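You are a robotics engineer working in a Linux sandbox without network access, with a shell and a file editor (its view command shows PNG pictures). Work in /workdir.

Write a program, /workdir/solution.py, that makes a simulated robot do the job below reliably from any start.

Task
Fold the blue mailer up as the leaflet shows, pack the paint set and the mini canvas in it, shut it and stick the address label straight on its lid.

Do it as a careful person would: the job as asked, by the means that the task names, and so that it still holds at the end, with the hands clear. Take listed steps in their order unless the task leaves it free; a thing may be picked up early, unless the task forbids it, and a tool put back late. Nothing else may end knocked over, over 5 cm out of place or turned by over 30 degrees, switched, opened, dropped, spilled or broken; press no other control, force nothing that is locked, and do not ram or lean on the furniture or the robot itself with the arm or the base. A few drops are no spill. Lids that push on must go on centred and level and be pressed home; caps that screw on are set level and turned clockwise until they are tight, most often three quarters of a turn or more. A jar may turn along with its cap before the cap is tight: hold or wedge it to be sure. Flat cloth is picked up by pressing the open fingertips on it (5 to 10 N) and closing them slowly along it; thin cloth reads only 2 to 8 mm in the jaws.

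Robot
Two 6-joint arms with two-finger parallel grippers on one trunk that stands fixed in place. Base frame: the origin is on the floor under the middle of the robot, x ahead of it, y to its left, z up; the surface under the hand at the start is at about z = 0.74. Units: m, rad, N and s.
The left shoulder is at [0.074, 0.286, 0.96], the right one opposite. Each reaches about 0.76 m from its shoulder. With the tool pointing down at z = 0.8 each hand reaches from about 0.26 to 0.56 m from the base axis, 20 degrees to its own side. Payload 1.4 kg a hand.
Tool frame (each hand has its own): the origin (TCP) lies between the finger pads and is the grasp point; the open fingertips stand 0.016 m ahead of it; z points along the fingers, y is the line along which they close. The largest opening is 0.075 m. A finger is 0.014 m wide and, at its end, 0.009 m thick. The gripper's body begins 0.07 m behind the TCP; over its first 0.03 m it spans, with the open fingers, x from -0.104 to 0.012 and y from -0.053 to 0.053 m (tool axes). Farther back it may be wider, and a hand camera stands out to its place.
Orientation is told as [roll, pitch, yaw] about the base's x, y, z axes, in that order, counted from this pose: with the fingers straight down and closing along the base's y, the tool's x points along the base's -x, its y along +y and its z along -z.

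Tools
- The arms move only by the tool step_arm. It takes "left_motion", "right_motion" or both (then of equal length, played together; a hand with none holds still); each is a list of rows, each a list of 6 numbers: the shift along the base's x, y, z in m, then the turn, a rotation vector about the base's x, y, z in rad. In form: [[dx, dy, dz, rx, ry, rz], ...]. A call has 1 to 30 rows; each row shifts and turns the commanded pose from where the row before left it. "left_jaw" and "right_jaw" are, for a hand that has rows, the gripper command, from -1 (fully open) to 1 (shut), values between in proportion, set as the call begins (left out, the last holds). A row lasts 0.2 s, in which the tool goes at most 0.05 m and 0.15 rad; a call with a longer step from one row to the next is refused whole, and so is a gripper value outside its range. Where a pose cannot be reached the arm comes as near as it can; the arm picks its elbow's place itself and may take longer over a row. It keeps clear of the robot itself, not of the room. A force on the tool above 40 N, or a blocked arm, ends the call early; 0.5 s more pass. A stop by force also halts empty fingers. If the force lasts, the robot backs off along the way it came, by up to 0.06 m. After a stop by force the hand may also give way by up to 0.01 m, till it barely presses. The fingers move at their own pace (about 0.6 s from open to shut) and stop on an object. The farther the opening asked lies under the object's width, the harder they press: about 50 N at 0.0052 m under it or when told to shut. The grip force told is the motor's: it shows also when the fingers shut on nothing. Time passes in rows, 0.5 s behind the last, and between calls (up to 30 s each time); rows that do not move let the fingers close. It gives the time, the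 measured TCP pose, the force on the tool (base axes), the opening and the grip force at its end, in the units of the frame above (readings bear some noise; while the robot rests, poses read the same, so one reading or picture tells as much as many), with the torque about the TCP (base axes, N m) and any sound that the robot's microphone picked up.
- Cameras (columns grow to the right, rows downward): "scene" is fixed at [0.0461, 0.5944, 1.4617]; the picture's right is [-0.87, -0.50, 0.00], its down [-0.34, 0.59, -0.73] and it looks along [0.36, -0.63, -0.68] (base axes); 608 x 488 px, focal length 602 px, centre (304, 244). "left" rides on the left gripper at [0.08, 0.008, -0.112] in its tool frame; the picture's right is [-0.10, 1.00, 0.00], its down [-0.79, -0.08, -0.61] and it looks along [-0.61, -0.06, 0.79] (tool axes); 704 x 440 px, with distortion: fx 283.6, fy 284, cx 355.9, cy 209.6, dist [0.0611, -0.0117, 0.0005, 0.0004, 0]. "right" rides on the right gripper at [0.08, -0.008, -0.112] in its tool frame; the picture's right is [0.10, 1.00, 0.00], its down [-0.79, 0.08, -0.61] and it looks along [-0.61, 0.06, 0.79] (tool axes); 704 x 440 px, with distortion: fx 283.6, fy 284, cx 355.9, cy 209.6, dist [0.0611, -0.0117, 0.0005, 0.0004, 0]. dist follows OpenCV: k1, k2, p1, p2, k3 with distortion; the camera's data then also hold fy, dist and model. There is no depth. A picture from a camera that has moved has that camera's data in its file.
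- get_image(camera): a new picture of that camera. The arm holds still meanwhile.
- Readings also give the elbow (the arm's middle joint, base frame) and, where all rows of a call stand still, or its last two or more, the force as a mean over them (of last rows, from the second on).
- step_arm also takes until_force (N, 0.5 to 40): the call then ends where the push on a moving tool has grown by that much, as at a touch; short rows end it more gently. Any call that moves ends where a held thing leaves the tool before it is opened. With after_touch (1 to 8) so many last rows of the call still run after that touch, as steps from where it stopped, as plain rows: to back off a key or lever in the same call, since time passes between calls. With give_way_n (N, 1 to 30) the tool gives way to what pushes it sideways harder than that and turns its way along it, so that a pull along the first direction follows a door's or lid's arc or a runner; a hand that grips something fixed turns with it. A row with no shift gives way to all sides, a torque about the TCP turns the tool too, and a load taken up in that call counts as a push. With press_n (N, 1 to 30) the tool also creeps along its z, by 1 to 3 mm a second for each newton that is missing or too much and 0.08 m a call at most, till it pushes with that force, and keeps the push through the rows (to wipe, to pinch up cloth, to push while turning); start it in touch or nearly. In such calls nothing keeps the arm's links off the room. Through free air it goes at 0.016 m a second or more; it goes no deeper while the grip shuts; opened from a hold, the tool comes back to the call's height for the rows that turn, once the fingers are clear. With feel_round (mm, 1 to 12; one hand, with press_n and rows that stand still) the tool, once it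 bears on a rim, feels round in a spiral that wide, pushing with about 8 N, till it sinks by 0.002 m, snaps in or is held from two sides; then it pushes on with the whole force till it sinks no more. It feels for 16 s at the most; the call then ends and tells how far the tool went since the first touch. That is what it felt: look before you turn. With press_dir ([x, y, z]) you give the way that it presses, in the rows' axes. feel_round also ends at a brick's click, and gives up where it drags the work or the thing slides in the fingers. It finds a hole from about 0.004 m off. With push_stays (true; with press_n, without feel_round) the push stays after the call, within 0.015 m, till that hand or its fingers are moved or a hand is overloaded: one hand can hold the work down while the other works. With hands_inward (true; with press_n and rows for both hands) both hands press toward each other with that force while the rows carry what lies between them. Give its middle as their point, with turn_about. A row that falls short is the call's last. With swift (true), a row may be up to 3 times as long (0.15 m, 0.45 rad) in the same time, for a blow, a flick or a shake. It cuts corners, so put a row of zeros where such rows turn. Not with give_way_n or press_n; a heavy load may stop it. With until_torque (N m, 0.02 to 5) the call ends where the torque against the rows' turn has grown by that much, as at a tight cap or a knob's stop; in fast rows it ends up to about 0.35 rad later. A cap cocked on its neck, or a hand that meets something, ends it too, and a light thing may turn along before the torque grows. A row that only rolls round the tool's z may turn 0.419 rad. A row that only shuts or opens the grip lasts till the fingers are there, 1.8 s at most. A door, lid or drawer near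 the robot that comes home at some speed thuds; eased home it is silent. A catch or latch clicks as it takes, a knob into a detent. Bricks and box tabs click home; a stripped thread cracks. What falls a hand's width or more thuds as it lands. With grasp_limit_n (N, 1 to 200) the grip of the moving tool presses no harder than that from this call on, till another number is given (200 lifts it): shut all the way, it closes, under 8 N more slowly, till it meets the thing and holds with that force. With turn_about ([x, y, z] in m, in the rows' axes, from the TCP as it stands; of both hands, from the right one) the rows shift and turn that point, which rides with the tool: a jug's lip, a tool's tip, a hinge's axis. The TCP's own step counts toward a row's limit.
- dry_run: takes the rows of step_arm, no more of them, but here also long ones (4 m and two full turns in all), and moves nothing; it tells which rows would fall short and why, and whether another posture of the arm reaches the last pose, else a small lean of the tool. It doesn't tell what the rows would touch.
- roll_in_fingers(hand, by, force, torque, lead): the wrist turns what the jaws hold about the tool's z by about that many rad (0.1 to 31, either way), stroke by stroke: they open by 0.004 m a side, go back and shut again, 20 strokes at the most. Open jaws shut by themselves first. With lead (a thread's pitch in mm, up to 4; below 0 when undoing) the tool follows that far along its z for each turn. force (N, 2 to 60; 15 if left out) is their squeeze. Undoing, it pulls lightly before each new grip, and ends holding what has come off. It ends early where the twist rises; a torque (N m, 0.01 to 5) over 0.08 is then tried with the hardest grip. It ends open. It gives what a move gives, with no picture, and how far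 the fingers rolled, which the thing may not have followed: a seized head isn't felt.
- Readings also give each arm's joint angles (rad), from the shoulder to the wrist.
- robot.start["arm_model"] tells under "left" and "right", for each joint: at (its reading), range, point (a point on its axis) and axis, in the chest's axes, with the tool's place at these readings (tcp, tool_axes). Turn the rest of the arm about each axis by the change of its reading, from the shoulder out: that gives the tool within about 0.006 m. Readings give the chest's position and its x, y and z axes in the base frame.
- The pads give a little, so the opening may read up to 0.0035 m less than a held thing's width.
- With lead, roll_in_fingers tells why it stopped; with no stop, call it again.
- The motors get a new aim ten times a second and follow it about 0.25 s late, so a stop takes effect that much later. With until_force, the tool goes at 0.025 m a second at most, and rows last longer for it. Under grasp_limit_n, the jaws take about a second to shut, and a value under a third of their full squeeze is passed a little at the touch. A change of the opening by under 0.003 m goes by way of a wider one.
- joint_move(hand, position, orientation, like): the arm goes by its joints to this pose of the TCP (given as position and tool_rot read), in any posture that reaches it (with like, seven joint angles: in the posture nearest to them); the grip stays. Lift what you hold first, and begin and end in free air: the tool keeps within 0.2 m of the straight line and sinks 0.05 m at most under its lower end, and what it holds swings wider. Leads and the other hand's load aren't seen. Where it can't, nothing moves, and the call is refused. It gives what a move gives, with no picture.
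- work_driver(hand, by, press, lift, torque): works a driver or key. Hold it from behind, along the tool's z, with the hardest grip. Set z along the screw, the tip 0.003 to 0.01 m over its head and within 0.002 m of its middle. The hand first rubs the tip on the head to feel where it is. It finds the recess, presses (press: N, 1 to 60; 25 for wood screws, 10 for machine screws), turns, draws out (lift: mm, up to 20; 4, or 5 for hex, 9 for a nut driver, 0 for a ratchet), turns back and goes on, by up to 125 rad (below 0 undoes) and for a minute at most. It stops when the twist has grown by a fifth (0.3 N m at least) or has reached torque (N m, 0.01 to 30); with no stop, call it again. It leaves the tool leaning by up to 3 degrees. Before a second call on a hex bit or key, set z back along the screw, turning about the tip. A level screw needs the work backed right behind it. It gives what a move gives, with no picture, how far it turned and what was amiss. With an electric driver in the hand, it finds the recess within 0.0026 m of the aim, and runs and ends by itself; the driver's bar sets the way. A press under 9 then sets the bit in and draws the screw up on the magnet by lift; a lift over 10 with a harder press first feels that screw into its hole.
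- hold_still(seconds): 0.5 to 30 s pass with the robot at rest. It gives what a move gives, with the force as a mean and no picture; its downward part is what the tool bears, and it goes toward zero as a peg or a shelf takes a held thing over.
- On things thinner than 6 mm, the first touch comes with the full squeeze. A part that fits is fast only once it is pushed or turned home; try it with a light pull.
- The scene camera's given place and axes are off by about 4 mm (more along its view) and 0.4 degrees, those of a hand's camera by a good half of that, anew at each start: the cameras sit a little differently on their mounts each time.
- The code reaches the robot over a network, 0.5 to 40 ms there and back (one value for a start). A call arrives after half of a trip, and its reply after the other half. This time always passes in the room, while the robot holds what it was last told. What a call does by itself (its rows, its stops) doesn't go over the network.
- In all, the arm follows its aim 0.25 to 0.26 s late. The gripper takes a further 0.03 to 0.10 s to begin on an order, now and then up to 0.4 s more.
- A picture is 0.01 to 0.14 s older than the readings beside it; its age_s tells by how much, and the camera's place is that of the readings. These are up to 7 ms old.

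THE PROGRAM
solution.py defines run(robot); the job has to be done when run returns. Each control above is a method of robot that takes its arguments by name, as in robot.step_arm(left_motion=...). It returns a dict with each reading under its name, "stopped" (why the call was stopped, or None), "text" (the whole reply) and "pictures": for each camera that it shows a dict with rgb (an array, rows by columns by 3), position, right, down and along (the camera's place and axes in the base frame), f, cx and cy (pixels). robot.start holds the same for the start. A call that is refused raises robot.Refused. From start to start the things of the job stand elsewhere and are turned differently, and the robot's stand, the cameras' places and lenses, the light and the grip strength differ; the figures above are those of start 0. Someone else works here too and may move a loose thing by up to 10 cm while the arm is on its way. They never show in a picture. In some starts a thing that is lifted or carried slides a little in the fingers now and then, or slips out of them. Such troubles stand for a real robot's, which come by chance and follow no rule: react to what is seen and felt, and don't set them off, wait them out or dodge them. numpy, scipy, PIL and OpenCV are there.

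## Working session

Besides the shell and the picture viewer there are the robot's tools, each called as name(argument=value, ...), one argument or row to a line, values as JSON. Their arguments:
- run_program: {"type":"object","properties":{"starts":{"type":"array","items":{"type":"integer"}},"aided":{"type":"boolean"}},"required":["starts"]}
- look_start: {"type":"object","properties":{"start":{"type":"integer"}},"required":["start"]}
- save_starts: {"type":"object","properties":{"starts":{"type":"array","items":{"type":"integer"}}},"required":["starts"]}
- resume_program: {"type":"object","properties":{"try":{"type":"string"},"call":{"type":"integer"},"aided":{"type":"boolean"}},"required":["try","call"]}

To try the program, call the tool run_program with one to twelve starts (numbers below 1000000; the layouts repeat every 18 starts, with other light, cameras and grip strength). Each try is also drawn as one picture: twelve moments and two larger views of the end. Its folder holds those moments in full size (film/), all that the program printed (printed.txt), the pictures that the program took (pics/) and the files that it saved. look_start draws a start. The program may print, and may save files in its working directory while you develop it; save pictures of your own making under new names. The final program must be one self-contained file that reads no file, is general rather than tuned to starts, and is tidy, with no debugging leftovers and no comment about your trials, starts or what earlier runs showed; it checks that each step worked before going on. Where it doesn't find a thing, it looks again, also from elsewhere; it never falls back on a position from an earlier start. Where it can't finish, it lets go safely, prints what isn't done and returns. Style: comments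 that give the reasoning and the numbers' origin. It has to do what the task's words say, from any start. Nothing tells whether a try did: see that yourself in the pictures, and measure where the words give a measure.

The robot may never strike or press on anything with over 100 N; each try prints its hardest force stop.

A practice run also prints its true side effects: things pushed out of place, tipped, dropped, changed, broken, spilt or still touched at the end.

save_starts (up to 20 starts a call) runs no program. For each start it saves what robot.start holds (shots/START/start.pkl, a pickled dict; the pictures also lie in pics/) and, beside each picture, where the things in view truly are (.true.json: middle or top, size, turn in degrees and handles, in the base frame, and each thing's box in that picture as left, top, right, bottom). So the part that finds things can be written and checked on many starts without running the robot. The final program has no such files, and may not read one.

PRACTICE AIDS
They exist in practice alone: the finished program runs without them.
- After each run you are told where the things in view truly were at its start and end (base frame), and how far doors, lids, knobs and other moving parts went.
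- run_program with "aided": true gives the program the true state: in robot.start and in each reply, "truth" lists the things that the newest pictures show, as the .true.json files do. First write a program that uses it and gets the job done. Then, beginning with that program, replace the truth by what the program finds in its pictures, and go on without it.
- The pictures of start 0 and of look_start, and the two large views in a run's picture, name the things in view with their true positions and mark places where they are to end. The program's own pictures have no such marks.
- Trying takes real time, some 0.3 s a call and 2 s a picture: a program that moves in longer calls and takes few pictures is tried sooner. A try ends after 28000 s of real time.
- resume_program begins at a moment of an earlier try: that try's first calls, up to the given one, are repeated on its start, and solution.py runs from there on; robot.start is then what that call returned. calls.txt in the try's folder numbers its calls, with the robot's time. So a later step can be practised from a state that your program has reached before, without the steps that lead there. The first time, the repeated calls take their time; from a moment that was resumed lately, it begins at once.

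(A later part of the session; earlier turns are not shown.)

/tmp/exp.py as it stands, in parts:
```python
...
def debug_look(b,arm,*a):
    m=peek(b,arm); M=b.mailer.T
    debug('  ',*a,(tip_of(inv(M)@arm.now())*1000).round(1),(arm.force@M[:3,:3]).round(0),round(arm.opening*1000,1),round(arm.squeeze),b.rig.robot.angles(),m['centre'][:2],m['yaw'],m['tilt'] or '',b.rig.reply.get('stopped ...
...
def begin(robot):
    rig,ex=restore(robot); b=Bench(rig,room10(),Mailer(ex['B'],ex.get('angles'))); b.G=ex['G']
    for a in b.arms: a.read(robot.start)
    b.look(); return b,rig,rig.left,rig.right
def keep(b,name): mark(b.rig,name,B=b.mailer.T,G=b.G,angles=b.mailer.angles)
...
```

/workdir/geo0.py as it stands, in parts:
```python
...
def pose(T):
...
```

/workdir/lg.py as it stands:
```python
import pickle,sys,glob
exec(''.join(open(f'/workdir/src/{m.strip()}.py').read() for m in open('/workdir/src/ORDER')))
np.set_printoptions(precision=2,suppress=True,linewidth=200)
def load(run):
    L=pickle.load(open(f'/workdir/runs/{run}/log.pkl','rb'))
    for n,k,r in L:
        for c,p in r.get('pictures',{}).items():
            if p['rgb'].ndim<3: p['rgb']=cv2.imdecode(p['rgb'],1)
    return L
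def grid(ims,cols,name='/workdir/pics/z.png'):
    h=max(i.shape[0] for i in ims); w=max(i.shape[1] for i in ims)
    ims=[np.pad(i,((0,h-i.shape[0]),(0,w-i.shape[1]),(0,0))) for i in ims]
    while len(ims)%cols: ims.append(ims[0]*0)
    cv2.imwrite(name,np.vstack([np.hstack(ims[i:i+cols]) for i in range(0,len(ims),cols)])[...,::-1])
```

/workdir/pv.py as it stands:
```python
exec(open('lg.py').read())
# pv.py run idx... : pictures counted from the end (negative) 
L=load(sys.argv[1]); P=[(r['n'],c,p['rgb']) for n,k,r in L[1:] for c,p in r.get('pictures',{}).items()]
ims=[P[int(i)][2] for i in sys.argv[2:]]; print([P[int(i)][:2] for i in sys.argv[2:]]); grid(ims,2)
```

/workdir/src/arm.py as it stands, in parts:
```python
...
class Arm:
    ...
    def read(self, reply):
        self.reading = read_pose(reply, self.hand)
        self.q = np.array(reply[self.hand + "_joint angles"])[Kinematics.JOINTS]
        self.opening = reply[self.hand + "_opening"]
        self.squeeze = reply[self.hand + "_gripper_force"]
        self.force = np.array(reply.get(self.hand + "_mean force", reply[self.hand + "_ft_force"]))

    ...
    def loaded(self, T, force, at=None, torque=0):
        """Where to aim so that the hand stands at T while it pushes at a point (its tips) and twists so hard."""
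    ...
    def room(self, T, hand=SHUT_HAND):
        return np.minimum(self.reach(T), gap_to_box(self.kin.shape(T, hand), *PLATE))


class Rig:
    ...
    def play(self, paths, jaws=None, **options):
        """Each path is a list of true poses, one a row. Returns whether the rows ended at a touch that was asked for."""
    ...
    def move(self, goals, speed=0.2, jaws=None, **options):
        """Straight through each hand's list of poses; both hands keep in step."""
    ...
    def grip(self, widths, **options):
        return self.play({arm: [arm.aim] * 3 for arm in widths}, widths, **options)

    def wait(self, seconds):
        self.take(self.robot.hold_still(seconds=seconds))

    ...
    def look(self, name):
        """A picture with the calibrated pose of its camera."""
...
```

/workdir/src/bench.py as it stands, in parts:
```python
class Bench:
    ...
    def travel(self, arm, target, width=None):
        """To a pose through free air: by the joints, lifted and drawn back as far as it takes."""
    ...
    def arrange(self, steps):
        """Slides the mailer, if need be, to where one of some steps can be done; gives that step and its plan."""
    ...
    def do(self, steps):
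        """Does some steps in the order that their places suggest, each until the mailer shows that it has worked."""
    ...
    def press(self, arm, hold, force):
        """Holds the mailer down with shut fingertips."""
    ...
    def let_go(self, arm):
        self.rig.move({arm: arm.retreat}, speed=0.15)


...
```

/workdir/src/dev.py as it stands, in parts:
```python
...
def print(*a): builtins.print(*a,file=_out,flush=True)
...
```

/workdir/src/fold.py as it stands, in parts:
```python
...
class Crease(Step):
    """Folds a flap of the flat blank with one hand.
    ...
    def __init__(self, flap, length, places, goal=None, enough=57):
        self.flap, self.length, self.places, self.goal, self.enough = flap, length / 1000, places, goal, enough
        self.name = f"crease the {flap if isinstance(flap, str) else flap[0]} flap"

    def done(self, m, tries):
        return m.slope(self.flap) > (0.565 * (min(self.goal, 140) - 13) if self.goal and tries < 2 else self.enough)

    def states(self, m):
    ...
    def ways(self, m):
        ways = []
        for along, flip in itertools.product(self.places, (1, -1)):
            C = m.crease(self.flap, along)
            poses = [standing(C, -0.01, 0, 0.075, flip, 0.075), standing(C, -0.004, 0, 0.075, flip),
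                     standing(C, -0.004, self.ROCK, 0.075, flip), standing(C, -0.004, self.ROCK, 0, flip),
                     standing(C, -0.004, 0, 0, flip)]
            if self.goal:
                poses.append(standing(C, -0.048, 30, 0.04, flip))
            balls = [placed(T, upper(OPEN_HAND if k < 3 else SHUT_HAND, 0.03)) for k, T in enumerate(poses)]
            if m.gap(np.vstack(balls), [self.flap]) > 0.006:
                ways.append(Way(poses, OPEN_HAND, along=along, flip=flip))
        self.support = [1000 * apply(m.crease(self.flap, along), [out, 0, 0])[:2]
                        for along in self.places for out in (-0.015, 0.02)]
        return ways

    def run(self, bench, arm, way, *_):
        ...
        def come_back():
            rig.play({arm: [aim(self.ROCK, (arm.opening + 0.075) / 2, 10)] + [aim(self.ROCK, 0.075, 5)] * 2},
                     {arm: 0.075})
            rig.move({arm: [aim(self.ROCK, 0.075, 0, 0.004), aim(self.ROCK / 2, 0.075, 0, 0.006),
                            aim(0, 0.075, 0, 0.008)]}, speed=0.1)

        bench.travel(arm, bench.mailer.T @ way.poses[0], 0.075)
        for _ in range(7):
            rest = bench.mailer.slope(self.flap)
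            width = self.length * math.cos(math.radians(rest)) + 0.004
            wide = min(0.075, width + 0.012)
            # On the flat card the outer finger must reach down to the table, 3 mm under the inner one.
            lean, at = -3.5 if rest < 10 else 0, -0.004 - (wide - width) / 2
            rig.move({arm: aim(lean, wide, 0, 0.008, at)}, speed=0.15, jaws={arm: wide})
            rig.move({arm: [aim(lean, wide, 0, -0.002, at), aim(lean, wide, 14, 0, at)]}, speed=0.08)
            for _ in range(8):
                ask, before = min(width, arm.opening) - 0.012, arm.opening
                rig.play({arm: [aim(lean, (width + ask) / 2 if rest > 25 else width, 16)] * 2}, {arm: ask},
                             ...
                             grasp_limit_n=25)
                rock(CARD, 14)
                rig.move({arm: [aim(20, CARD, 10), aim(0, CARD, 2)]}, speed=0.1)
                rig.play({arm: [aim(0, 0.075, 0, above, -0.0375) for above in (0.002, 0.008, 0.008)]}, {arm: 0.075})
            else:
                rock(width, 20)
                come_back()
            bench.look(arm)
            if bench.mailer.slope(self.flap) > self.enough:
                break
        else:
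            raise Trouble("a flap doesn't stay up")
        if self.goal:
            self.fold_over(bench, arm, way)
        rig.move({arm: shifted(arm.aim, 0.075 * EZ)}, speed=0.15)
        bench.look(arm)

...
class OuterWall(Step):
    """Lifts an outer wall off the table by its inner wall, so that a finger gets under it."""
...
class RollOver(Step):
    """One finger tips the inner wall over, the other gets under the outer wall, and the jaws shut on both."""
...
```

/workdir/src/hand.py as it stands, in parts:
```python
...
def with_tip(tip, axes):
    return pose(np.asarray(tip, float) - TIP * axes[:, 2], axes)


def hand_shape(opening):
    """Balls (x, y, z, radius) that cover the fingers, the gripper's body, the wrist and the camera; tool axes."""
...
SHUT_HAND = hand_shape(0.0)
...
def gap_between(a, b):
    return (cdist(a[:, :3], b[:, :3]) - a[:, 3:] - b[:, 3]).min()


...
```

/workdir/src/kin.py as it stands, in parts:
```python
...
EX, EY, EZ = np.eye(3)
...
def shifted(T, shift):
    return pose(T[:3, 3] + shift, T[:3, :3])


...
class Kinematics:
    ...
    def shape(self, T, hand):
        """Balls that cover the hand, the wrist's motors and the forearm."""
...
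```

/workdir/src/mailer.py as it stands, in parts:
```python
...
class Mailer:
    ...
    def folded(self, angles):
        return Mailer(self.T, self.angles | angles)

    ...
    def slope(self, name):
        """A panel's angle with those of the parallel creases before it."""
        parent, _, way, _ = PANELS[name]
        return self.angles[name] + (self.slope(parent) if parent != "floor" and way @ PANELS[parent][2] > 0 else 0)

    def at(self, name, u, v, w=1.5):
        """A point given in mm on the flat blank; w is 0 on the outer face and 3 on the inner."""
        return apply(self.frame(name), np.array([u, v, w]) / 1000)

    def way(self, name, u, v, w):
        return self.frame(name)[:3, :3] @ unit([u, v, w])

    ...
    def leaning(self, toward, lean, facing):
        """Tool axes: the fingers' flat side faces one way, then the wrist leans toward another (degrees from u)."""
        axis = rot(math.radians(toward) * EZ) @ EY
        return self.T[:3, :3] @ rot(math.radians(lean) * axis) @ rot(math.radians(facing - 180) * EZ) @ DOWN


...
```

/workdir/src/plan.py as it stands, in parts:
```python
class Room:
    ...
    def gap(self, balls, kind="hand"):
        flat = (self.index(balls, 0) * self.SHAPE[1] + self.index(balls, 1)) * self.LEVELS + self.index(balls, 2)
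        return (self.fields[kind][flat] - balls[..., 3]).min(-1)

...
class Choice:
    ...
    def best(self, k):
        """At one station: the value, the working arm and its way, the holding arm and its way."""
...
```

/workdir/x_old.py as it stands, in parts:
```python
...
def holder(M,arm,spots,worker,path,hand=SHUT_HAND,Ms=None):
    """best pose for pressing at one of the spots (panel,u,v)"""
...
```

resume_program(
  try="036_start10",
  call=69,
  aided=true,
)

```text
start 10: the program ran to its end; ended at 715 s after 399 calls; force stops 2, the hardest at 40 N; side effects: post mailer flap is still touched; post mailer right side is still touched; post mailer right inner is still touched; post mailer left side is still touched; picture: runs/063_start10/film.png
truly, at the start (base frame, m): blue mailer middle [0.41, -0.138, 0.742], turned -11.0 degrees; paint set middle [0.496, -0.4, 0.749], turned 36.0 degrees; blue mailer inside top [0.411, -0.134, 0.743], turned -11.0 degrees; mini canvas middle [0.255, -0.41, 0.748], turned 147.0 degrees; address label middle [0.353, 0.245, 0.815], turned -90.0 degrees; blue mailer left back ear middle [0.32, -0.042, 0.742], turned to -0.0 degrees (shut 90.0, open 0.0); blue mailer left front ear middle [0.291, -0.193, 0.742], turned to -0.0 degrees (shut 90.0, open 0.0); blue mailer left lid wing middle [0.343, 0.033, 0.742], turned to -0.0 degrees (shut 90.0, open 0.0); blue mailer left wall top middle [0.262, -0.109, 0.742], turned to -0.0 degrees (shut 90.0, open 0.0); blue mailer left inner wall middle [0.23, -0.103, 0.742], turned to -0.0 degrees (shut 90.0, open 0.0); blue mailer left outer wall middle [0.294, -0.116, 0.742], turned to -0.0 degrees (shut 90.0, open 0.0); blue mailer front wall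 middle [0.395, -0.215, 0.742], turned to -0.0 degrees (shut 90.0, open 0.0); blue mailer back wall middle [0.425, -0.061, 0.742], turned to -0.0 degrees (shut 90.0, open 0.0); blue mailer lid middle [0.44, 0.014, 0.742], turned to -0.0 degrees (shut 90.0, open 0.0); blue mailer tuck flap middle [0.454, 0.086, 0.742], turned to 0.0 degrees (shut 90.0, open 0.0); blue mailer right front ear middle [0.499, -0.234, 0.742], turned to -0.0 degrees (shut 90.0, open 0.0)
truly, at the end (base frame, m): blue mailer middle [0.35, -0.133, 0.742], turned 66.0 degrees; paint set middle [0.496, -0.4, 0.749], turned 36.0 degrees; blue mailer inside top [0.347, -0.132, 0.743], turned 66.0 degrees; mini canvas middle [0.255, -0.41, 0.748], turned 147.0 degrees; address label middle [0.353, 0.245, 0.815], turned -90.0 degrees; blue mailer left outer wall middle [0.302, -0.241, 0.742], turned to -0.9 degrees (shut 90.0, open 0.0); blue mailer right back ear middle [0.351, -0.04, 0.775], turned to 89.8 degrees (shut 90.0, open 0.0); blue mailer right inner wall middle [0.384, -0.059, 0.775], turned to 120.5 degrees (shut 90.0, open 0.0); blue mailer right outer wall middle [0.387, -0.053, 0.771], turned to 90.3 degrees (shut 90.0, open 0.0); blue mailer right wall top middle [0.385, -0.056, 0.802], turned to 59.0 degrees (shut 90.0, open 0.0); blue mailer left wall top middle [0.288, -0.271, 0.742], turned to 0.8 degrees (shut 90.0, open 0.0); blue mailer left back ear middle [0.278, -0.2, 0.775], turned to 75.7 degrees (shut 90.0, open 0.0); blue mailer left front ear middle [0.353, -0.233, 0.777], turned to 77.2 degrees (shut 90.0, open 0.0); blue mailer left inner wall middle [0.277, -0.296, 0.757], turned to 33.4 degrees (shut 90.0, open 0.0); blue mailer back wall middle [0.297, -0.109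, 0.77], turned to 71.3 degrees (shut 90.0, open 0.0); blue mailer right lid wing middle [0.287, -0.022, 0.836], turned to 94.3 degrees (shut 90.0, open 0.0)
truly, parts that move: blue mailer left back ear turns from 90 (shut) to 0 (open) degrees: -0 at the start, -1.1 to 132.7 on the way, 75.7 at the end; blue mailer left front ear turns from 90 (shut) to 0 (open) degrees: -0 at the start, -4.3 to 135 on the way, 77.2 at the end; blue mailer left lid wing turns from 90 (shut) to 0 (open) degrees: -0 at the start, -0 to 160.4 on the way, 95.3 at the end; blue mailer left wall top turns from 90 (shut) to 0 (open) degrees: -0 at the start, -0.1 to 3.2 on the way, 0.8 at the end; blue mailer left inner wall turns from 90 (shut) to 0 (open) degrees: -0 at the start, -0 to 74.6 on the way, 33.4 at the end; blue mailer left outer wall turns from 90 (shut) to 0 (open) degrees: -0 at the start, -0.9 to 3.6 on the way, -0.9 at the end; blue mailer front wall turns from 90 (shut) to 0 (open) degrees: -0 at the start, -0 to 135.1 on the way, 63.4 at the end; blue mailer back wall turns from 90 (shut) to 0 (open) degrees: -0 at the start, -0.2 to 137.8 on the way, 71.3 at the end
EXC
```

```bash
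cd /workdir; ./o
```

```text
## runs/063_start10
 look [0.345, -0.136] -1.0 
-- crease the front flap right {'cost': 0.0, 'along': -30, 'flip': -1} None
 look fw=20 [0.344, -0.139] 0.0 
 look fw=32 [0.344, -0.141] 0.0 
 look fw=66 [0.343, -0.139] 0.0 
 look fw=80 [0.343, -0.139] 0.0 
-- crease the wing flap left {'cost': 0.0, 'along': 163.7, 'flip': 1} None
 look rlw=23 [0.344, -0.139] -1.0 
 look rlw=37 [0.347, -0.139] -1.0 
 look rlw=67 [0.345, -0.138] -1.0 
 look rlw=95 [0.346, -0.139] -1.0 
-- crease the tuck flap right {'cost': 0.0, 'along': -25, 'flip': 1} None
 look tf=23 [0.345, -0.136] -1.0 
 look tf=36 [0.346, -0.133] -1.0 
!! stopped in row 2 (right hand): the force on the tool passed its limit at 40 N (the readings are from after the stop); the commanded pose is now the measured one
 look tf=49 [0.347, -0.153] 0.0 
-- crease the tuck flap right {'cost': 0.0, 'along': -25, 'flip': 1} None
 look tf=69 [0.346, -0.154] -1.0 
 look [0.346, -0.154] -1.0 
station [ 0.35 -0.17] -61 [ 25.5 25.06 -1000. ] 33.414
 look [0.346, -0.166] -60.0 
-- crease the inner flap right {'cost': 0.0, 'along': -22, 'flip': -1} None
 look riw=19 [0.345, -0.165] -60.0 
 look riw=33 [0.346, -0.168] -60.0 
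 look [0.346, -0.168] -60.0 
-- crease the inner flap right {'cost': 0.0, 'along': 22, 'flip': 1} None
 look liw=21 [0.344, -0.164] -60.0 
 look liw=34 [0.343, -0.163] -60.0 
 look [0.343, -0.163] -60.0 
station [ 0.35 -0.14] -157 [21.7] 38.414
 look [0.346, -0.149] -157.0 
-- crease the wing flap right {'cost': 0.0, 'along': 163.7, 'flip': -1} None
 look llw=21 [0.34, -0.15] -157.0 
 look llw=36 [0.345, -0.15] -157.0 
 look llw=67 [0.339, -0.152] -157.0 
 look llw=96 [0.336, -0.151] -157.0 
== mark b 304
station [ 0.37 -0.12] -179 [21.83] 29.464
 look [0.37, -0.122] -179.0 
-- fold the back wall right {'cost': 0.002, 'u': 25, 'flip': 1, 'tilt': -20} (('floor', 25, -14), (-56.309, 18.027), 0)
 look bw=77 l=-46 tf=21 [0.37, -0.125] -179.0 
== mark c 332
-- turn a front ear in right {'cost': (0.000), 'slant': (60, 12), 'facing': 30} ((('outer', 1), 118, 0), (-50, 14), 270)
!! left hand out of reach, approached as far as the arm can: row 5 (row 5: the arm would meet the other arm; short by 0.014 m and 0.0 rad)
 look bw=75 fw=63 [0.366, -0.158] 166.0 
-- turn a front ear in left {'cost': 0, 'slant': (240, 12), 'facing': 240} ((('outer', -1), -118, 0), (0, 0), 315)
 look rfe=78 [0.367, -0.157] 165.0 
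station [ 0.37 -0.17] -127 [28. 26.6 23.83] 34.414
 look bw=72 l=-49 [0.366, -0.172] -128.0 
-- turn a front ear in left {'cost': 0, 'slant': (180, 12), 'facing': 0} ((('outer', 1), 118, 0), (0, 0), 225)
 look lfe=77 [0.366, -0.172] -128.0 
-- turn a back ear in right {'cost': 0, 'slant': (330, 24), 'facing': 210} ((('outer', -1), -118, 0), (230, 14), 225)
 look rbe=81 [0.366, -0.172] -128.0 
-- turn a back ear in left {'cost': (0.004), 'slant': (240, 35), 'facing': 300} ((('outer', 1), 118, 0), (0, 0), 225)
 look lbe=76 [0.366, -0.172] -128.0 
== mark d 401
-- raise a side wall right {'cost': 0.0} ((('outer', -1), -118, 0), (230, 14), 315)
 look row=31 [0.366, -0.173] -128.0 
== mark e 413
station [ 0.34 -0.12] 67 [15.] 93.728
 look [0.366, -0.178] -46.0 
station [ 0.35 -0.16] 74 [20.83] 77.394
!! right hand out of reach, approached as far as the arm can: row 17 (row 17: the arm would meet the robot's body; short by 0.003 m and 0.122 rad)
 look [0.366, -0.178] -46.0 
station [ 0.35 -0.13] 67 [19.] 53.843
 look [0.35, -0.134] 66.0 
variant 0 left 18 1
 end [77.6 18. 22.6] [2. 5. 7.] 26.1 1 rbe=90 rfe=90 riw=128 row=90 rwt=26 [0.35, -0.134] 66.0 
 15 [82.1 17.6 19.7] [-1. -1. 4.] 15.1 9 riw=124 rwt=46 [0.35, -0.134] 66.0 
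 25 [84.6 18. 18.7] [-1. -2. 3.] 8.3 24 rwt=57 [0.35, -0.134] 66.0 
 40 [84.9 17.4 18.7] [-0. 0. 2.] 7.7 42 riw=122 [0.35, -0.134] 66.0 
 200 [85. 17.3 18.7] [-1. -1. 2.] 7.7 43 [0.35, -0.134] 66.0 
 down 10 [86. 18.1 15.9] [-1. -1. 16.] 7.7 42 [0.35, -0.134] 66.0 
 down 20 [87.6 21.1 12. ] [-1. -0. 28.] 7.7 43 rwt=59 [0.35, -0.134] 66.0 
Traceback (most recent call last):
 File "solution.py", line 1726, in run
 try: main(rec)
 File "solution.py", line 1776, in main
 roll(b,1,0) or roll(b,1,1); keep(b,'f')
 File "solution.py", line 1789, in roll
 rig.move({arm:[arm.loaded(T,-F*EZ)]*3},speed=0.02); debug_look(b,arm,'down',F)
 File "solution.py", line 479, in move
 return self.play(paths, jaws, **options)
 File "solution.py", line 460, in play
 raise Trouble(stop)
<run_path>.Trouble: stopped in row 6 (left hand): the force on the tool passed its limit at 40 N (the readings are from after the stop); the commanded pose is now the measured one
```

```bash
cd /workdir; ./o 058 | tail -22; cat runs/063_start10/printed.txt | tail -5; python3 - <<'E'
exec(open('lg.py').read())
L=load('063_start10')
for n,k,r in L[1:]:
    t={x['name']:x for x in r.get('truth',[])}
    if r['n']>400 and 'blue mailer right wall top' in t: print(r['n'],[round(t.get('blue mailer '+a,{}).get('now',-999),1) for a in ('right outer wall','right wall top','right inner wall','front wall','back wall','right front ear','right back ear')])
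print(t if t else '')
for n,k,r in L[::-1]:
    if r.get('truth'): 
        for x in r['truth']: print(x)
        break
E
```

```text
-- raise a side wall right {'cost': 0.0} ((('outer', -1), -118, 0), (180, 14), 0)
 gripped [168.6 14.7 36. ] [ 1. -0. 1.] 1.8 36 riw=55 row=2 rwt=8 [0.364, -0.142] -113.0 
 outer [89.2 13.6 98.4] [ 5. -1. 0.] 1.8 36 rbe=83 rfe=83 riw=38 row=74 rwt=4 [0.363, -0.142] -114.0 1 
 look rbe=80 riw=33 row=33 rwt=1 [0.364, -0.142] -113.0 
== mark e 442
station [ 0.37 -0.17] 105 [26.94] 44.828
 look bw=71 fw=77 l=-48 rfe=74 [0.363, -0.177] 105.0 
-- roll a side wall over left {'cost': 0, 'v': 0, 'flip': 1} ((('outer', -1), -118, 0), (0, 0), 0)
 45 [194.4 1.8 41.6] [3. 1. 3.] 45.5 0 [0.363, -0.177] 105.0 
 45 [141.8 1. 61.5] [4. 1. 1.] 45.5 0 rfe=76 riw=46 row=55 rwt=5 [0.363, -0.177] 105.0 
 45 [111.2 1.1 42.7] [6. 1. 5.] 45.4 0 rfe=81 riw=102 row=63 rwt=12 [0.363, -0.177] 105.0 
 44 [88.6 0.8 53.5] [5. 2. 1.] 44.7 0 rbe=82 rfe=83 riw=94 row=72 rwt=8 [0.363, -0.177] 105.0 
 50 [70.1 0.9 51.7] [7. 2. 3.] 50.8 2 fw=73 rbe=88 rfe=88 riw=91 row=86 [0.363, -0.177] 105.0 
 45 [68.8 1. 43.1] [5. 3. 2.] 43.9 0 rbe=89 riw=104 row=90 [0.363, -0.177] 105.0 
 37 [72.7 1.1 34.7] [8. 4. 4.] 34.3 1 riw=124 rwt=10 [0.363, -0.177] 105.0 
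 26 [75. 1.4 32.4] [-1. -0. 3.] 28.9 1 rfe=90 riw=130 rwt=14 [0.363, -0.177] 105.0 stopped in row 2 (left hand): the held thing left the tool; the commanded pose is now the measured one 
 10 [79.3 1.2 28.2] [5. 2. 8.] 18.4 18 riw=126 rwt=35 [0.363, -0.177] 105.0 
 squeezed [81.4 1.4 26.5] [-2. -1. 7.] 13.9 11 riw=123 rwt=47 [0.363, -0.177] 105.0 
 down [82.4 1.6 24.3] [-2. -4. 14.] 11.0 11 rwt=52 [0.363, -0.177] 105.0 
 open [80.7 1.2 16.7] [1. 0. 4.] 30.3 0 riw=120 rwt=42 [0.363, -0.177] 105.0 
 look rbe=80 rfe=79 riw=77 row=62 rwt=24 [0.363, -0.177] 105.0 
== mark f 495
EXC
401 [-0.0, 0.7, 32.2, -999, -999, 78.1, 80.6]
402 [-0.0, 0.7, 32.2, -999, -999, 78.1, 80.6]
403 [-0.0, 0.7, 32.2, -999, -999, 78.1, 80.6]
404 [-0.0, 0.7, 32.2, -999, -999, 78.1, 80.6]
405 [-0.0, 0.7, 32.2, 76.9, -999, 78.1, 80.6]
406 [-0.0, 0.7, 32.2, 76.9, -999, 78.1, 80.6]
407 [4.1, 6.7, 53.4, 76.9, -999, 78.1, 80.6]
408 [69.3, 4.4, 39.3, -999, -999, 82.4, 82.4]
409 [40.5, 3.7, 44.6, -999, -999, 78.3, 80.6]
410 [38.5, 2.3, 37.5, -999, -999, 78.3, 80.6]
411 [30.9, 1.3, 33.6, -999, -999, 78.2, 80.6]
412 [30.9, 1.3, 33.6, -999, -999, 78.2, 80.6]
413 [30.9, 1.3, 33.6, -999, -999, 78.2, 80.6]
414 [30.9, 1.3, 33.6, 75.4, 74.9, 78.2, 80.6]
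429 [30.4, 1.3, 33.5, 63.4, 72.7, 78.2, 80.5]
430 [30.4, 1.3, 33.5, 63.4, 72.7, 78.2, 80.5]
431 [30.4, 1.3, 33.5, 63.3, 72.6, 78.2, 80.5]
432 [30.4, 1.3, 33.5, 63.1, 73.2, 78.2, 80.5]
433 [30.4, 1.3, 33.5, 63.4, 73.3, 78.2, 80.5]
434 [30.4, 1.3, 33.5, 63.4, 73.3, 78.2, 80.5]
435 [30.4, 1.3, 33.5, 63.4, 73.3, 78.2, 80.5]
439 [30.4, 1.3, 33.5, 63.4, 73.3, -999, -999]
440 [30.4, 1.3, 33.5, 63.4, 73.3, -999, 80.5]
441 [48.6, 5.6, 50.4, -999, -999, 78.2, 80.5]
442 [60.8, 11.6, 104.4, -999, -999, 78.2, 98.7]
443 [70.1, 8.2, 96.6, -999, -999, 78.8, 81.7]
444 [82.1, 7.5, 94.5, -999, -999, 85.3, 86.4]
445 [86.2, 9.6, 104.2, -999, 72.7, 87.4, 88.0]
446 [87.7, 8.8, 123.2, -999, 72.5, 88.2, 88.5]
447 [90.4, 18.2, 131.1, -999, 72.4, 90.0, 89.9]
448 [90.4, 20.0, 130.2, -999, 72.4, 90.0, 89.9]
449 [90.4, 20.0, 130.2, -999, 72.4, 90.0, 89.9]
450 [90.4, 20.1, 130.1, -999, 72.4, 90.0, 89.9]
451 [90.4, 26.2, 128.3, -999, 72.4, 90.0, 90.0]
452 [90.4, 26.4, 128.2, -999, 72.4, 90.0, 89.9]
453 [90.4, 28.3, 127.2, -999, 72.4, 90.0, 89.9]
454 [90.5, 45.7, 124.0, -999, 72.4, 90.1, 90.0]
455 [90.5, 46.1, 123.8, -999, 72.4, 90.1, 90.0]
456 [90.4, 56.5, 122.5, -999, 72.3, 89.8, 89.8]
457 [90.4, 56.6, 122.5, -999, 72.2, 89.8, 89.8]
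458 [90.4, 57.2, 122.2, -999, 72.0, 89.8, 89.8]
459 [90.4, 57.2, 122.2, -999, 72.0, 89.8, 89.8]
460 [90.4, 57.3, 122.1, -999, 71.8, 89.8, 89.8]
461 [90.4, 57.3, 122.1, -999, 71.8, 89.8, 89.8]
462 [90.4, 57.8, 121.7, -999, 71.7, 89.8, 89.8]
463 [90.4, 57.8, 121.6, -999, 71.7, 89.8, 89.8]
464 [90.4, 58.7, 120.8, -999, 71.5, 89.8, 89.8]
465 [90.4, 58.7, 120.8, -999, 71.5, 89.8, 89.8]
466 [90.3, 59.0, 120.5, -999, 71.4, 89.8, 89.8]
467 [90.3, 59.0, 120.5, -999, 71.4, 89.8, 89.8]
468 [90.3, 59.0, 120.5, -999, 71.3, 89.8, 89.8]
{'blue mailer': {'name': 'blue mailer', 'centre': [0.35, -0.133, 0.742], 'size': [0.176, 0.098, 0.003], 'yaw': 66.0, 'tilt': 0, 'foot_top_z': [0.74, 0.744]}, 'paint set': {'name': 'paint set', 'centre': [0.496, -0.4, 0.749], 'size': [0.11, 0.038, 0.018], 'yaw': 36.0, 'tilt': 0, 'foot_top_z': [0.74, 0.758]}, 'blue mailer inside': {'name': 'blue mailer inside', 'top': [0.347, -0.132, 0.743], 'size': [0.132, 0.071], 'yaw': 66.0}, 'mini canvas': {'name': 'mini canvas', 'centre': [0.255, -0.41, 0.748], 'size': [0.076, 0.051, 0.017], 'yaw': 147.0, 'tilt': 0, 'foot_top_z': [0.74, 0.757]}, 'address label': {'name': 'address label', 'centre': [0.353, 0.245, 0.815], 'size': [0.054, 0.07, 0.0], 'yaw': -90.0, 'tilt': 0, 'foot_top_z': [0.815, 0.816]}, 'blue mailer left outer wall': {'name': 'blue mailer left outer wall', 'centre': [0.302, -0.241, 0.742], 'moves': 'turns', 'axis': [-0.91, 0.41, 0.0], 'pivot': [0.314, -0.214, 0.742], 'now': -0.9, 'shut_open': [90.0, 0.0]}, 'blue mailer right back ear': {'name': 'blue mailer right back ear', 'centre': [0.351, -0.04, 0.775], 'handles': [[0.365, -0.047, 0.776]], 'moves': 'turns', 'axis': [0.29, -0.14, -0.95], 'pivot': [0.332, -0.032, 0.77], 'now': 89.8, 'shut_open': [90.0, 0.0]}, 'blue mailer right inner wall': {'name':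 'blue mailer right inner wall', 'centre': [0.384, -0.059, 0.775], 'handles': [[0.384, -0.059, 0.754]], 'moves': 'turns', 'axis': [0.91, -0.41, 0.0], 'pivot': [0.384, -0.058, 0.804], 'now': 120.5, 'shut_open': [90.0, 0.0]}, 'blue mailer right outer wall': {'name': 'blue mailer right outer wall', 'centre': [0.387, -0.053, 0.771], 'moves': 'turns', 'axis': [0.91, -0.41, 0.0], 'pivot': [0.387, -0.053, 0.741], 'now': 90.3, 'shut_open': [90.0, 0.0]}, 'blue mailer right wall top': {'name': 'blue mailer right wall top', 'centre': [0.385, -0.056, 0.802], 'moves': 'turns', 'axis': [0.91, -0.41, 0.0], 'pivot': [0.387, -0.053, 0.8], 'now': 59.0, 'shut_open': [90.0, 0.0]}, 'blue mailer left wall top': {'name': 'blue mailer left wall top', 'centre': [0.288, -0.271, 0.742], 'moves': 'turns', 'axis': [-0.91, 0.41, 0.0], 'pivot': [0.29, -0.268, 0.742], 'now': 0.8, 'shut_open': [90.0, 0.0]}, 'blue mailer left back ear': {'name': 'blue mailer left back ear', 'centre': [0.278, -0.2, 0.775], 'handles': [[0.291, -0.21, 0.777]], 'moves': 'turns', 'axis': [-0.29, 0.14, 0.95], 'pivot': [0.262, -0.187, 0.771], 'now': 75.7, 'shut_open': [90.0, 0.0]}, 'blue mailer left front ear': {'name': 'blue mailer left front ear', 'centre': [0.353, -0.233, 0.777], 'handles': [[0.337, -0.229, 0.78]], 'moves': 'turns', 'axis': [-0.41, 0.18, -0.9], 'pivot': [0.373, -0.236, 0.769], 'now': 77.2, 'shut_open': [90.0, 0.0]}, 'blue mailer left inner wall': {'name': 'blue mailer left inner wall', 'centre': [0.277, -0.296, 0.757], 'handles': [[0.27, -0.312, 0.769]], 'moves': 'turns', 'axis': [-0.91, 0.41, 0.0], 'pivot': [0.287, -0.274, 0.742], 'now': 33.4, 'shut_open': [90.0, 0.0]}, 'blue mailer right front ear': {'name': 'blue mailer right front ear', 'centre': [0.424, -0.073, 0.776], 'handles': [[0.41, -0.067, 0.78]],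 'moves': 'turns', 'axis': [0.41, -0.18, 0.9], 'pivot': [0.442, -0.082, 0.769], 'now': 89.8, 'shut_open': [90.0, 0.0]}, 'blue mailer back wall': {'name': 'blue mailer back wall', 'centre': [0.297, -0.109, 0.77], 'moves': 'turns', 'axis': [0.41, 0.91, 0.0], 'pivot': [0.306, -0.113, 0.742], 'now': 71.3, 'shut_open': [90.0, 0.0]}}
{'name': 'blue mailer', 'centre': [0.35, -0.133, 0.742], 'size': [0.176, 0.098, 0.003], 'yaw': 66.0, 'tilt': 0, 'foot_top_z': [0.74, 0.744]}
{'name': 'paint set', 'centre': [0.496, -0.4, 0.749], 'size': [0.11, 0.038, 0.018], 'yaw': 36.0, 'tilt': 0, 'foot_top_z': [0.74, 0.758]}
{'name': 'blue mailer inside', 'top': [0.347, -0.132, 0.743], 'size': [0.132, 0.071], 'yaw': 66.0}
{'name': 'mini canvas', 'centre': [0.255, -0.41, 0.748], 'size': [0.076, 0.051, 0.017], 'yaw': 147.0, 'tilt': 0, 'foot_top_z': [0.74, 0.757]}
{'name': 'address label', 'centre': [0.353, 0.245, 0.815], 'size': [0.054, 0.07, 0.0], 'yaw': -90.0, 'tilt': 0, 'foot_top_z': [0.815, 0.816]}
{'name': 'blue mailer left outer wall', 'centre': [0.302, -0.241, 0.742], 'moves': 'turns', 'axis': [-0.91, 0.41, 0.0], 'pivot': [0.314, -0.214, 0.742], 'now': -0.9, 'shut_open': [90.0, 0.0]}
{'name': 'blue mailer right back ear', 'centre': [0.351, -0.04, 0.775], 'handles': [[0.365, -0.047, 0.776]], 'moves': 'turns', 'axis': [0.29, -0.14, -0.95], 'pivot': [0.332, -0.032, 0.77], 'now': 89.8, 'shut_open': [90.0, 0.0]}
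{'name': 'blue mailer right inner wall', 'centre': [0.384, -0.059, 0.775], 'handles': [[0.384, -0.059, 0.754]], 'moves': 'turns', 'axis': [0.91, -0.41, 0.0], 'pivot': [0.384, -0.058, 0.804], 'now': 120.5, 'shut_open': [90.0, 0.0]}
{'name': 'blue mailer right outer wall', 'centre': [0.387, -0.053, 0.771], 'moves': 'turns', 'axis': [0.91, -0.41, 0.0], 'pivot': [0.387, -0.053, 0.741], 'now': 90.3, 'shut_open': [90.0, 0.0]}
{'name': 'blue mailer right wall top', 'centre': [0.385, -0.056, 0.802], 'moves': 'turns', 'axis': [0.91, -0.41, 0.0], 'pivot': [0.387, -0.053, 0.8], 'now': 59.0, 'shut_open': [90.0, 0.0]}
{'name': 'blue mailer left wall top', 'centre': [0.288, -0.271, 0.742], 'moves': 'turns', 'axis': [-0.91, 0.41, 0.0], 'pivot': [0.29, -0.268, 0.742], 'now': 0.8, 'shut_open': [90.0, 0.0]}
{'name': 'blue mailer left back ear', 'centre': [0.278, -0.2, 0.775], 'handles': [[0.291, -0.21, 0.777]], 'moves': 'turns', 'axis': [-0.29, 0.14, 0.95], 'pivot': [0.262, -0.187, 0.771], 'now': 75.7, 'shut_open': [90.0, 0.0]}
{'name': 'blue mailer left front ear', 'centre': [0.353, -0.233, 0.777], 'handles': [[0.337, -0.229, 0.78]], 'moves': 'turns', 'axis': [-0.41, 0.18, -0.9], 'pivot': [0.373, -0.236, 0.769], 'now': 77.2, 'shut_open': [90.0, 0.0]}
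{'name': 'blue mailer left inner wall', 'centre': [0.277, -0.296, 0.757], 'handles': [[0.27, -0.312, 0.769]], 'moves': 'turns', 'axis': [-0.91, 0.41, 0.0], 'pivot': [0.287, -0.274, 0.742], 'now': 33.4, 'shut_open': [90.0, 0.0]}
{'name': 'blue mailer right front ear', 'centre': [0.424, -0.073, 0.776], 'handles': [[0.41, -0.067, 0.78]], 'moves': 'turns', 'axis': [0.41, -0.18, 0.9], 'pivot': [0.442, -0.082, 0.769], 'now': 89.8, 'shut_open': [90.0, 0.0]}
{'name': 'blue mailer back wall', 'centre': [0.297, -0.109, 0.77], 'moves': 'turns', 'axis': [0.41, 0.91, 0.0], 'pivot': [0.306, -0.113, 0.742], 'now': 71.3, 'shut_open': [90.0, 0.0]}
```

```bash
cd /workdir; python3 pv.py 063_start10 -7 -4 -2 -1; ls runs/063_start10/film
```

```text
[(452, 'left'), (459, 'left'), (463, 'left'), (465, 'left')]
00_0s.png
01_38s.png
02_62s.png
03_92s.png
04_135s.png
05_173s.png
06_243s.png
07_302s.png
08_414s.png
09_571s.png
10_635s.png
11_715s.png
```

View /workdir/pics/z.png

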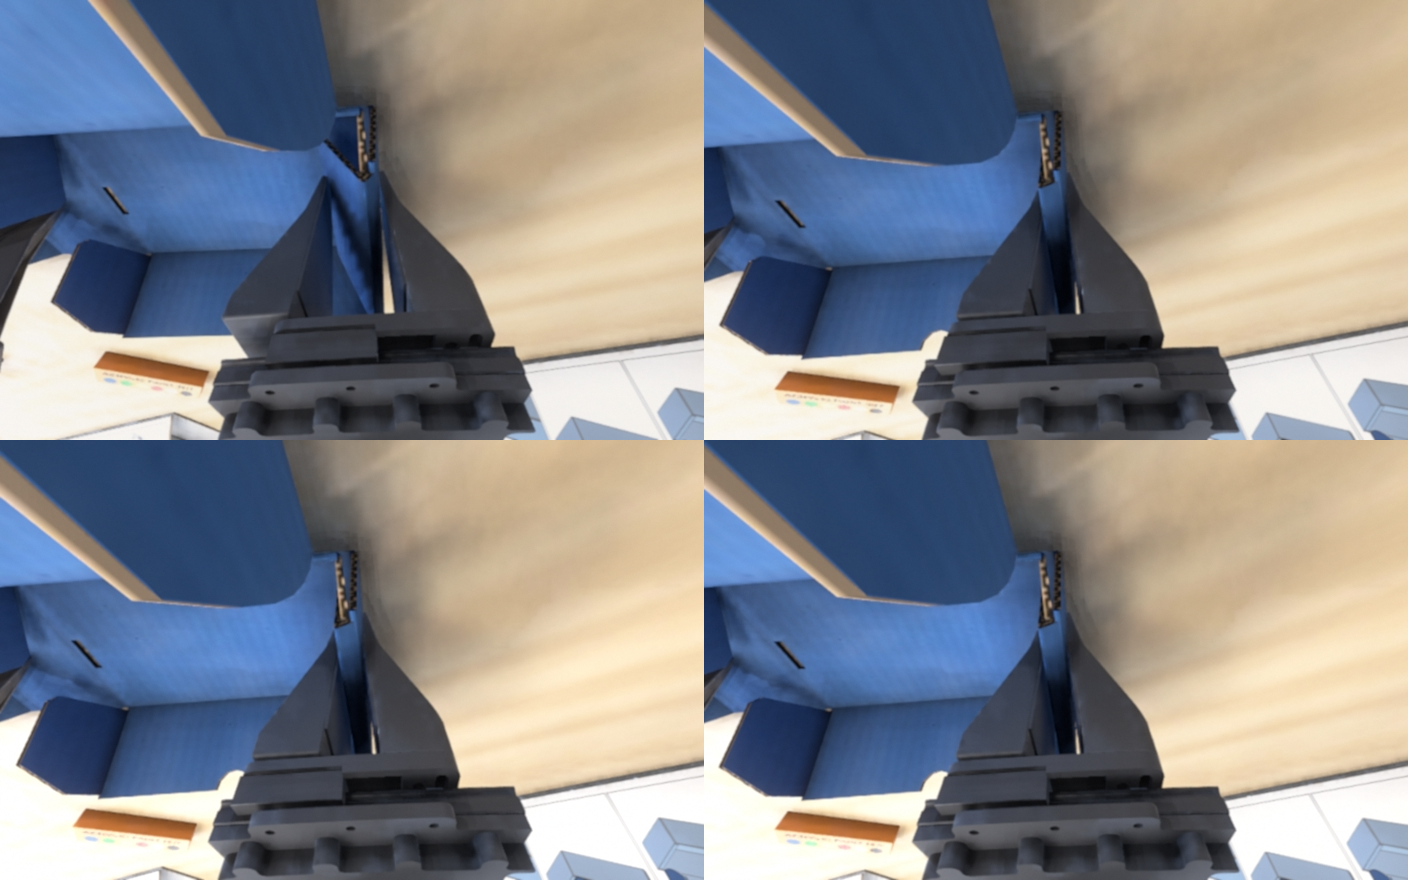

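```bash
cd /workdir; python3 - <<'E'
s=open('src/fold.py').read()
s=s.replace('''        self.name = f"crease the {flap if isinstance(flap, str) else flap[0]} flap"

    def done(self, m, tries):
        return m.slope(self.flap) >''','''        self.name = f"crease the {flap if isinstance(flap, str) else flap[0]} flap"
        self.end = ("inner", flap[1]) if flap[0] == "top" else flap

    def done(self, m, tries):
        return m.slope(self.end) >''')
s=s.replace("m.gap(np.vstack(balls), [self.flap]) > 0.006","m.gap(np.vstack(balls), [self.flap, self.end]) > 0.006")
s=s.replace("rest = bench.mailer.slope(self.flap)\n            width","rest = bench.mailer.slope(self.end)\n            width")
s=s.replace("if bench.mailer.slope(self.flap) > self.enough","if bench.mailer.slope(self.end) > self.enough")
open('src/fold.py','w').write(s)
E
cat > e41.py <<'E'
def main(robot):
    b,rig,L,R=begin(robot)
    b.do([Crease(('top',1),64.7,(-22,22),enough=57)]); keep(b,'b')
E
./b e41 036_start10 a
```

```text
resume 036_start10 69
```

resume_program(
  try="036_start10",
  call=69,
  aided=true,
)

```text
start 10: the program ran to its end; ended at 140 s after 40 calls; force stops 0; side effects: none; picture: runs/064_start10/film.png
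truly, at the start (base frame, m): blue mailer middle [0.41, -0.138, 0.742], turned -11.0 degrees; paint set middle [0.496, -0.4, 0.749], turned 36.0 degrees; blue mailer inside top [0.411, -0.134, 0.743], turned -11.0 degrees; mini canvas middle [0.255, -0.41, 0.748], turned 147.0 degrees; address label middle [0.353, 0.245, 0.815], turned -90.0 degrees; blue mailer left back ear middle [0.32, -0.042, 0.742], turned to -0.0 degrees (shut 90.0, open 0.0); blue mailer left front ear middle [0.291, -0.193, 0.742], turned to -0.0 degrees (shut 90.0, open 0.0); blue mailer left lid wing middle [0.343, 0.033, 0.742], turned to -0.0 degrees (shut 90.0, open 0.0); blue mailer left wall top middle [0.262, -0.109, 0.742], turned to -0.0 degrees (shut 90.0, open 0.0); blue mailer left inner wall middle [0.23, -0.103, 0.742], turned to -0.0 degrees (shut 90.0, open 0.0); blue mailer left outer wall middle [0.294, -0.116, 0.742], turned to -0.0 degrees (shut 90.0, open 0.0); blue mailer front wall middle [0.395, -0.215, 0.742], turned to -0.0 degrees (shut 90.0, open 0.0); blue mailer back wall middle [0.425, -0.061, 0.742], turned to -0.0 degrees (shut 90.0, open 0.0); blue mailer lid middle [0.44, 0.014, 0.742], turned to -0.0 degrees (shut 90.0, open 0.0); blue mailer tuck flap middle [0.454, 0.086, 0.742], turned to 0.0 degrees (shut 90.0, open 0.0); blue mailer right front ear middle [0.499, -0.234, 0.742], turned to -0.0 degrees (shut 90.0, open 0.0)
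truly, at the end (base frame, m): blue mailer middle [0.328, -0.124, 0.742], turned -3.0 degrees; paint set middle [0.496, -0.4, 0.749], turned 36.0 degrees; blue mailer inside top [0.328, -0.12, 0.743], turned -3.0 degrees; mini canvas middle [0.255, -0.41, 0.748], turned 147.0 degrees; blue mailer right inner wall middle [0.488, -0.133, 0.773], turned to 38.3 degrees (shut 90.0, open 0.0); blue mailer right wall top middle [0.478, -0.133, 0.744], turned to 35.7 degrees (shut 90.0, open 0.0); blue mailer right outer wall middle [0.446, -0.131, 0.742], turned to 0.0 degrees (shut 90.0, open 0.0); blue mailer right back ear middle [0.438, -0.053, 0.742], turned to 0.4 degrees (shut 90.0, open 0.0); blue mailer right front ear middle [0.43, -0.207, 0.742], turned to 0.2 degrees (shut 90.0, open 0.0); blue mailer right lid wing middle [0.435, 0.025, 0.742], turned to 0.2 degrees (shut 90.0, open 0.0); blue mailer back wall middle [0.332, -0.046, 0.742], turned to 0.1 degrees (shut 90.0, open 0.0); blue mailer front wall middle [0.323, -0.202, 0.742], turned to 0.1 degrees (shut 90.0, open 0.0); blue mailer lid middle [0.337, 0.031, 0.742], turned to -0.0 degrees (shut 90.0, open 0.0); leaflet middle [0.739, -0.065, 0.873], turned -90.0 degrees; blue mailer tuck flap middle [0.341, 0.104, 0.742], turned to 0.0 degrees (shut 90.0, open 0.0); blue mailer left back ear middle [0.226, -0.041, 0.742], turned to 0.0 degrees (shut 90.0, open 0.0)
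truly, parts that move: blue mailer left back ear turns from 90 (shut) to 0 (open) degrees: -0 at the start, -0 to -0 on the way, 0 at the end; blue mailer left front ear turns from 90 (shut) to 0 (open) degrees: -0 at the start, -0 to -0 on the way, 0 at the end; blue mailer left lid wing turns from 90 (shut) to 0 (open) degrees: -0 at the start, -0 to -0 on the way, 0 at the end; blue mailer left wall top turns from 90 (shut) to 0 (open) degrees: -0 at the start, -0 to -0 on the way, -0 at the end; blue mailer left inner wall turns from 90 (shut) to 0 (open) degrees: -0 at the start, -0 to -0 on the way, -0 at the end; blue mailer left outer wall turns from 90 (shut) to 0 (open) degrees: -0 at the start, -0 to -0 on the way, -0 at the end; blue mailer front wall turns from 90 (shut) to 0 (open) degrees: -0 at the start, -0 to 0.2 on the way, 0.1 at the end; blue mailer back wall turns from 90 (shut) to 0 (open) degrees: -0 at the start, -0 to 0.1 on the way, 0.1 at the end
```

```bash
cd /workdir; ./o
```

```text
## runs/064_start10
 look [0.345, -0.136] -1.0 
-- crease the top flap right {'cost': 0.0, 'along': 22, 'flip': 1} None
 look riw=14 [0.335, -0.134] -2.0 
 look riw=31 [0.322, -0.13] -3.0 
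 look riw=35 [0.328, -0.127] -3.0 
 look riw=38 rwt=36 [0.328, -0.124] -3.0 
 look [0.328, -0.124] -3.0 
== mark b 109
```

```bash
cd /workdir; cat > e42.py <<'E'
def presses(m,side,vs):
    full=m.folded({('outer',side):90,('top',side):75,('inner',side):105}); out=[]
    for v,slant,facing in itertools.product(vs,[(0,0)]+list(itertools.product(range(0,360,30),(15,30,45))),range(0,360,30)):
        T=with_tip(full.at('floor',side*82.5,v,66),full.leaning(*slant,facing)); out.append((T,(v,slant,facing)))
    return full,out
class Roll2(RollOver):
    def ways(s,m): return [w for w in RollOver.ways(s,m) if w.v!=0]
def main(robot):
    b,rig,L,R=begin(robot)
    b.do([OuterWall(1)]); keep(b,'e')
    side=1; self=Roll2(side)
    step,(arm,way,holder,hold)=b.arrange([self]); m=b.mailer; print(arm.hand,way.v,way.flip)
    self.REACH=40
    stroke = self.stroke(m, way.v, way.flip)
    b.press(holder, hold, 16); b.travel(arm, m.T @ way.poses[0], stroke[0][1])
    for T, width in stroke[:-1]:
        rig.move({arm: T}, speed=0.08, jaws={arm: width}, grasp_limit_n=25); debug_look(b,arm,round(width*1000))
    T=stroke[-1][0]; rig.move({arm:T},jaws={arm:0.011}); rig.play({arm:[T]*6}); debug_look(b,arm,'end')
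    b.let_go(holder); keep(b,'f')
    full,opts=presses(m,side,(-np.sign(way.v)*25,-np.sign(way.v)*35)); best=(-1,)
    mine=arm.kin.shape(T,hand_shape(0.011))
    for P,key in opts:
        if min(holder.room(P),holder.room(shifted(P,0.04*EZ)))<0.008: continue
        balls=holder.kin.shape(P,SHUT_HAND)
        g=min(gap_between(mine,balls),b.room.gap(balls),0.025)-key[1][1]*1e-4
        if g>best[0]: best=(g,P,key)
    print(best[0],best[2]); P=best[1]; b.mailer=full
    b.travel(holder,P@pose([0,0,-0.04]),0); rig.move({holder:shifted(P,0.004*EZ)},speed=0.05); debug_look(b,holder,'over')
    for F in (5,10,15,20,25,30):
        rig.move({holder:[holder.loaded(shifted(P,-0.002*EZ),-F*EZ)]*3},speed=0.02); debug_look(b,holder,F)
    rig.wait(8); debug_look(b,holder,'w')
    rig.move({holder:shifted(P,0.01*EZ)},speed=0.05); debug_look(b,holder,'up')
    rig.grip({arm:0.03}); debug_look(b,arm,'open')
    rig.move({holder:P@pose([0,0,-0.06])}); rig.move({arm: m.T @ way.poses[-1]}, speed=0.1); b.look(arm)
E
./b e42 064_start10 b
```

```text
resume 064_start10 109
```

resume_program(
  try="064_start10",
  call=109,
  aided=true,
)

```text
start 10: the program ran to its end; ended at 179 s after 20 calls; force stops 0; side effects: none; picture: runs/065_start10/film.png
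truly, at the start (base frame, m): blue mailer middle [0.41, -0.138, 0.742], turned -11.0 degrees; paint set middle [0.496, -0.4, 0.749], turned 36.0 degrees; blue mailer inside top [0.411, -0.134, 0.743], turned -11.0 degrees; mini canvas middle [0.255, -0.41, 0.748], turned 147.0 degrees; address label middle [0.353, 0.245, 0.815], turned -90.0 degrees; blue mailer left back ear middle [0.32, -0.042, 0.742], turned to -0.0 degrees (shut 90.0, open 0.0); blue mailer left front ear middle [0.291, -0.193, 0.742], turned to -0.0 degrees (shut 90.0, open 0.0); blue mailer left lid wing middle [0.343, 0.033, 0.742], turned to -0.0 degrees (shut 90.0, open 0.0); blue mailer left wall top middle [0.262, -0.109, 0.742], turned to -0.0 degrees (shut 90.0, open 0.0); blue mailer left inner wall middle [0.23, -0.103, 0.742], turned to -0.0 degrees (shut 90.0, open 0.0); blue mailer left outer wall middle [0.294, -0.116, 0.742], turned to -0.0 degrees (shut 90.0, open 0.0); blue mailer front wall middle [0.395, -0.215, 0.742], turned to -0.0 degrees (shut 90.0, open 0.0); blue mailer back wall middle [0.425, -0.061, 0.742], turned to -0.0 degrees (shut 90.0, open 0.0); blue mailer lid middle [0.44, 0.014, 0.742], turned to -0.0 degrees (shut 90.0, open 0.0); blue mailer tuck flap middle [0.454, 0.086, 0.742], turned to 0.0 degrees (shut 90.0, open 0.0); blue mailer right front ear middle [0.499, -0.234, 0.742], turned to -0.0 degrees (shut 90.0, open 0.0)
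truly, at the end (base frame, m): blue mailer middle [0.341, -0.126, 0.742], turned -40.0 degrees; paint set middle [0.496, -0.4, 0.749], turned 36.0 degrees; blue mailer inside top [0.344, -0.123, 0.743], turned -40.0 degrees; mini canvas middle [0.255, -0.41, 0.748], turned 147.0 degrees; address label middle [0.353, 0.245, 0.815], turned -90.0 degrees; blue mailer right inner wall middle [0.451, -0.218, 0.804], turned to 30.7 degrees (shut 90.0, open 0.0); blue mailer right wall top middle [0.45, -0.218, 0.772], turned to 32.2 degrees (shut 90.0, open 0.0); blue mailer left wall top middle [0.226, -0.029, 0.742], turned to 1.0 degrees (shut 90.0, open 0.0); blue mailer left inner wall middle [0.201, -0.008, 0.742], turned to 0.0 degrees (shut 90.0, open 0.0); blue mailer left outer wall middle [0.251, -0.05, 0.742], turned to -0.0 degrees (shut 90.0, open 0.0); blue mailer left back ear middle [0.309, 0.001, 0.742], turned to 1.4 degrees (shut 90.0, open 0.0); blue mailer right outer wall middle [0.429, -0.2, 0.756], turned to 28.1 degrees (shut 90.0, open 0.0); blue mailer right front ear middle [0.373, -0.253, 0.742], turned to 0.1 degrees (shut 90.0, open 0.0); blue mailer left front ear middle [0.21, -0.117, 0.742], turned to 1.4 degrees (shut 90.0, open 0.0); blue mailer left lid wing middle [0.366, 0.056, 0.742], turned to 1.4 degrees (shut 90.0, open 0.0); blue mailer right back ear middle [0.472, -0.136, 0.742], turned to 0.1 degrees (shut 90.0, open 0.0)
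truly, parts that move: blue mailer left back ear turns from 90 (shut) to 0 (open) degrees: -0 at the start, -0 to 2.7 on the way, 1.4 at the end; blue mailer left front ear turns from 90 (shut) to 0 (open) degrees: -0 at the start, -0 to 2.7 on the way, 1.4 at the end; blue mailer left lid wing turns from 90 (shut) to 0 (open) degrees: -0 at the start, -0 to 1.4 on the way, 1.4 at the end; blue mailer left wall top turns from 90 (shut) to 0 (open) degrees: -0 at the start, -0 to 1 on the way, 1 at the end; blue mailer left inner wall turns from 90 (shut) to 0 (open) degrees: -0 at the start, -0 to -0 on the way, 0 at the end; blue mailer left outer wall turns from 90 (shut) to 0 (open) degrees: -0 at the start, -0.1 to 2.9 on the way, -0 at the end; blue mailer front wall turns from 90 (shut) to 0 (open) degrees: -0 at the start, -0 to 0.2 on the way, 0.2 at the end; blue mailer back wall turns from 90 (shut) to 0 (open) degrees: -0 at the start, -0.2 to 0.4 on the way, 0 at the end
EXC
```

```bash
cd /workdir; ./o
```

```text
## runs/065_start10
 look riw=41 rwt=38 [0.328, -0.123] -3.0 
station [ 0.35 -0.12] -40 [25.4] 40.414
 look riw=38 [0.341, -0.125] -40.0 
-- raise a side wall right {'cost': 0.002} ((('outer', -1), -118, 0), (130, 26), 135)
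 look riw=31 row=28 rwt=32 [0.341, -0.126] -40.0 
== mark e 129
Traceback (most recent call last):
 File "solution.py", line 1727, in run
 try: main(rec)
 File "solution.py", line 1782, in main
 step,(arm,way,holder,hold)=b.arrange([self]); m=b.mailer; print(arm.hand,way.v,way.flip)
 File "solution.py", line 1196, in arrange
 raise Trouble("there is no room to " + steps[0].name)
<run_path>.Trouble: there is no room to roll a side wall over
```

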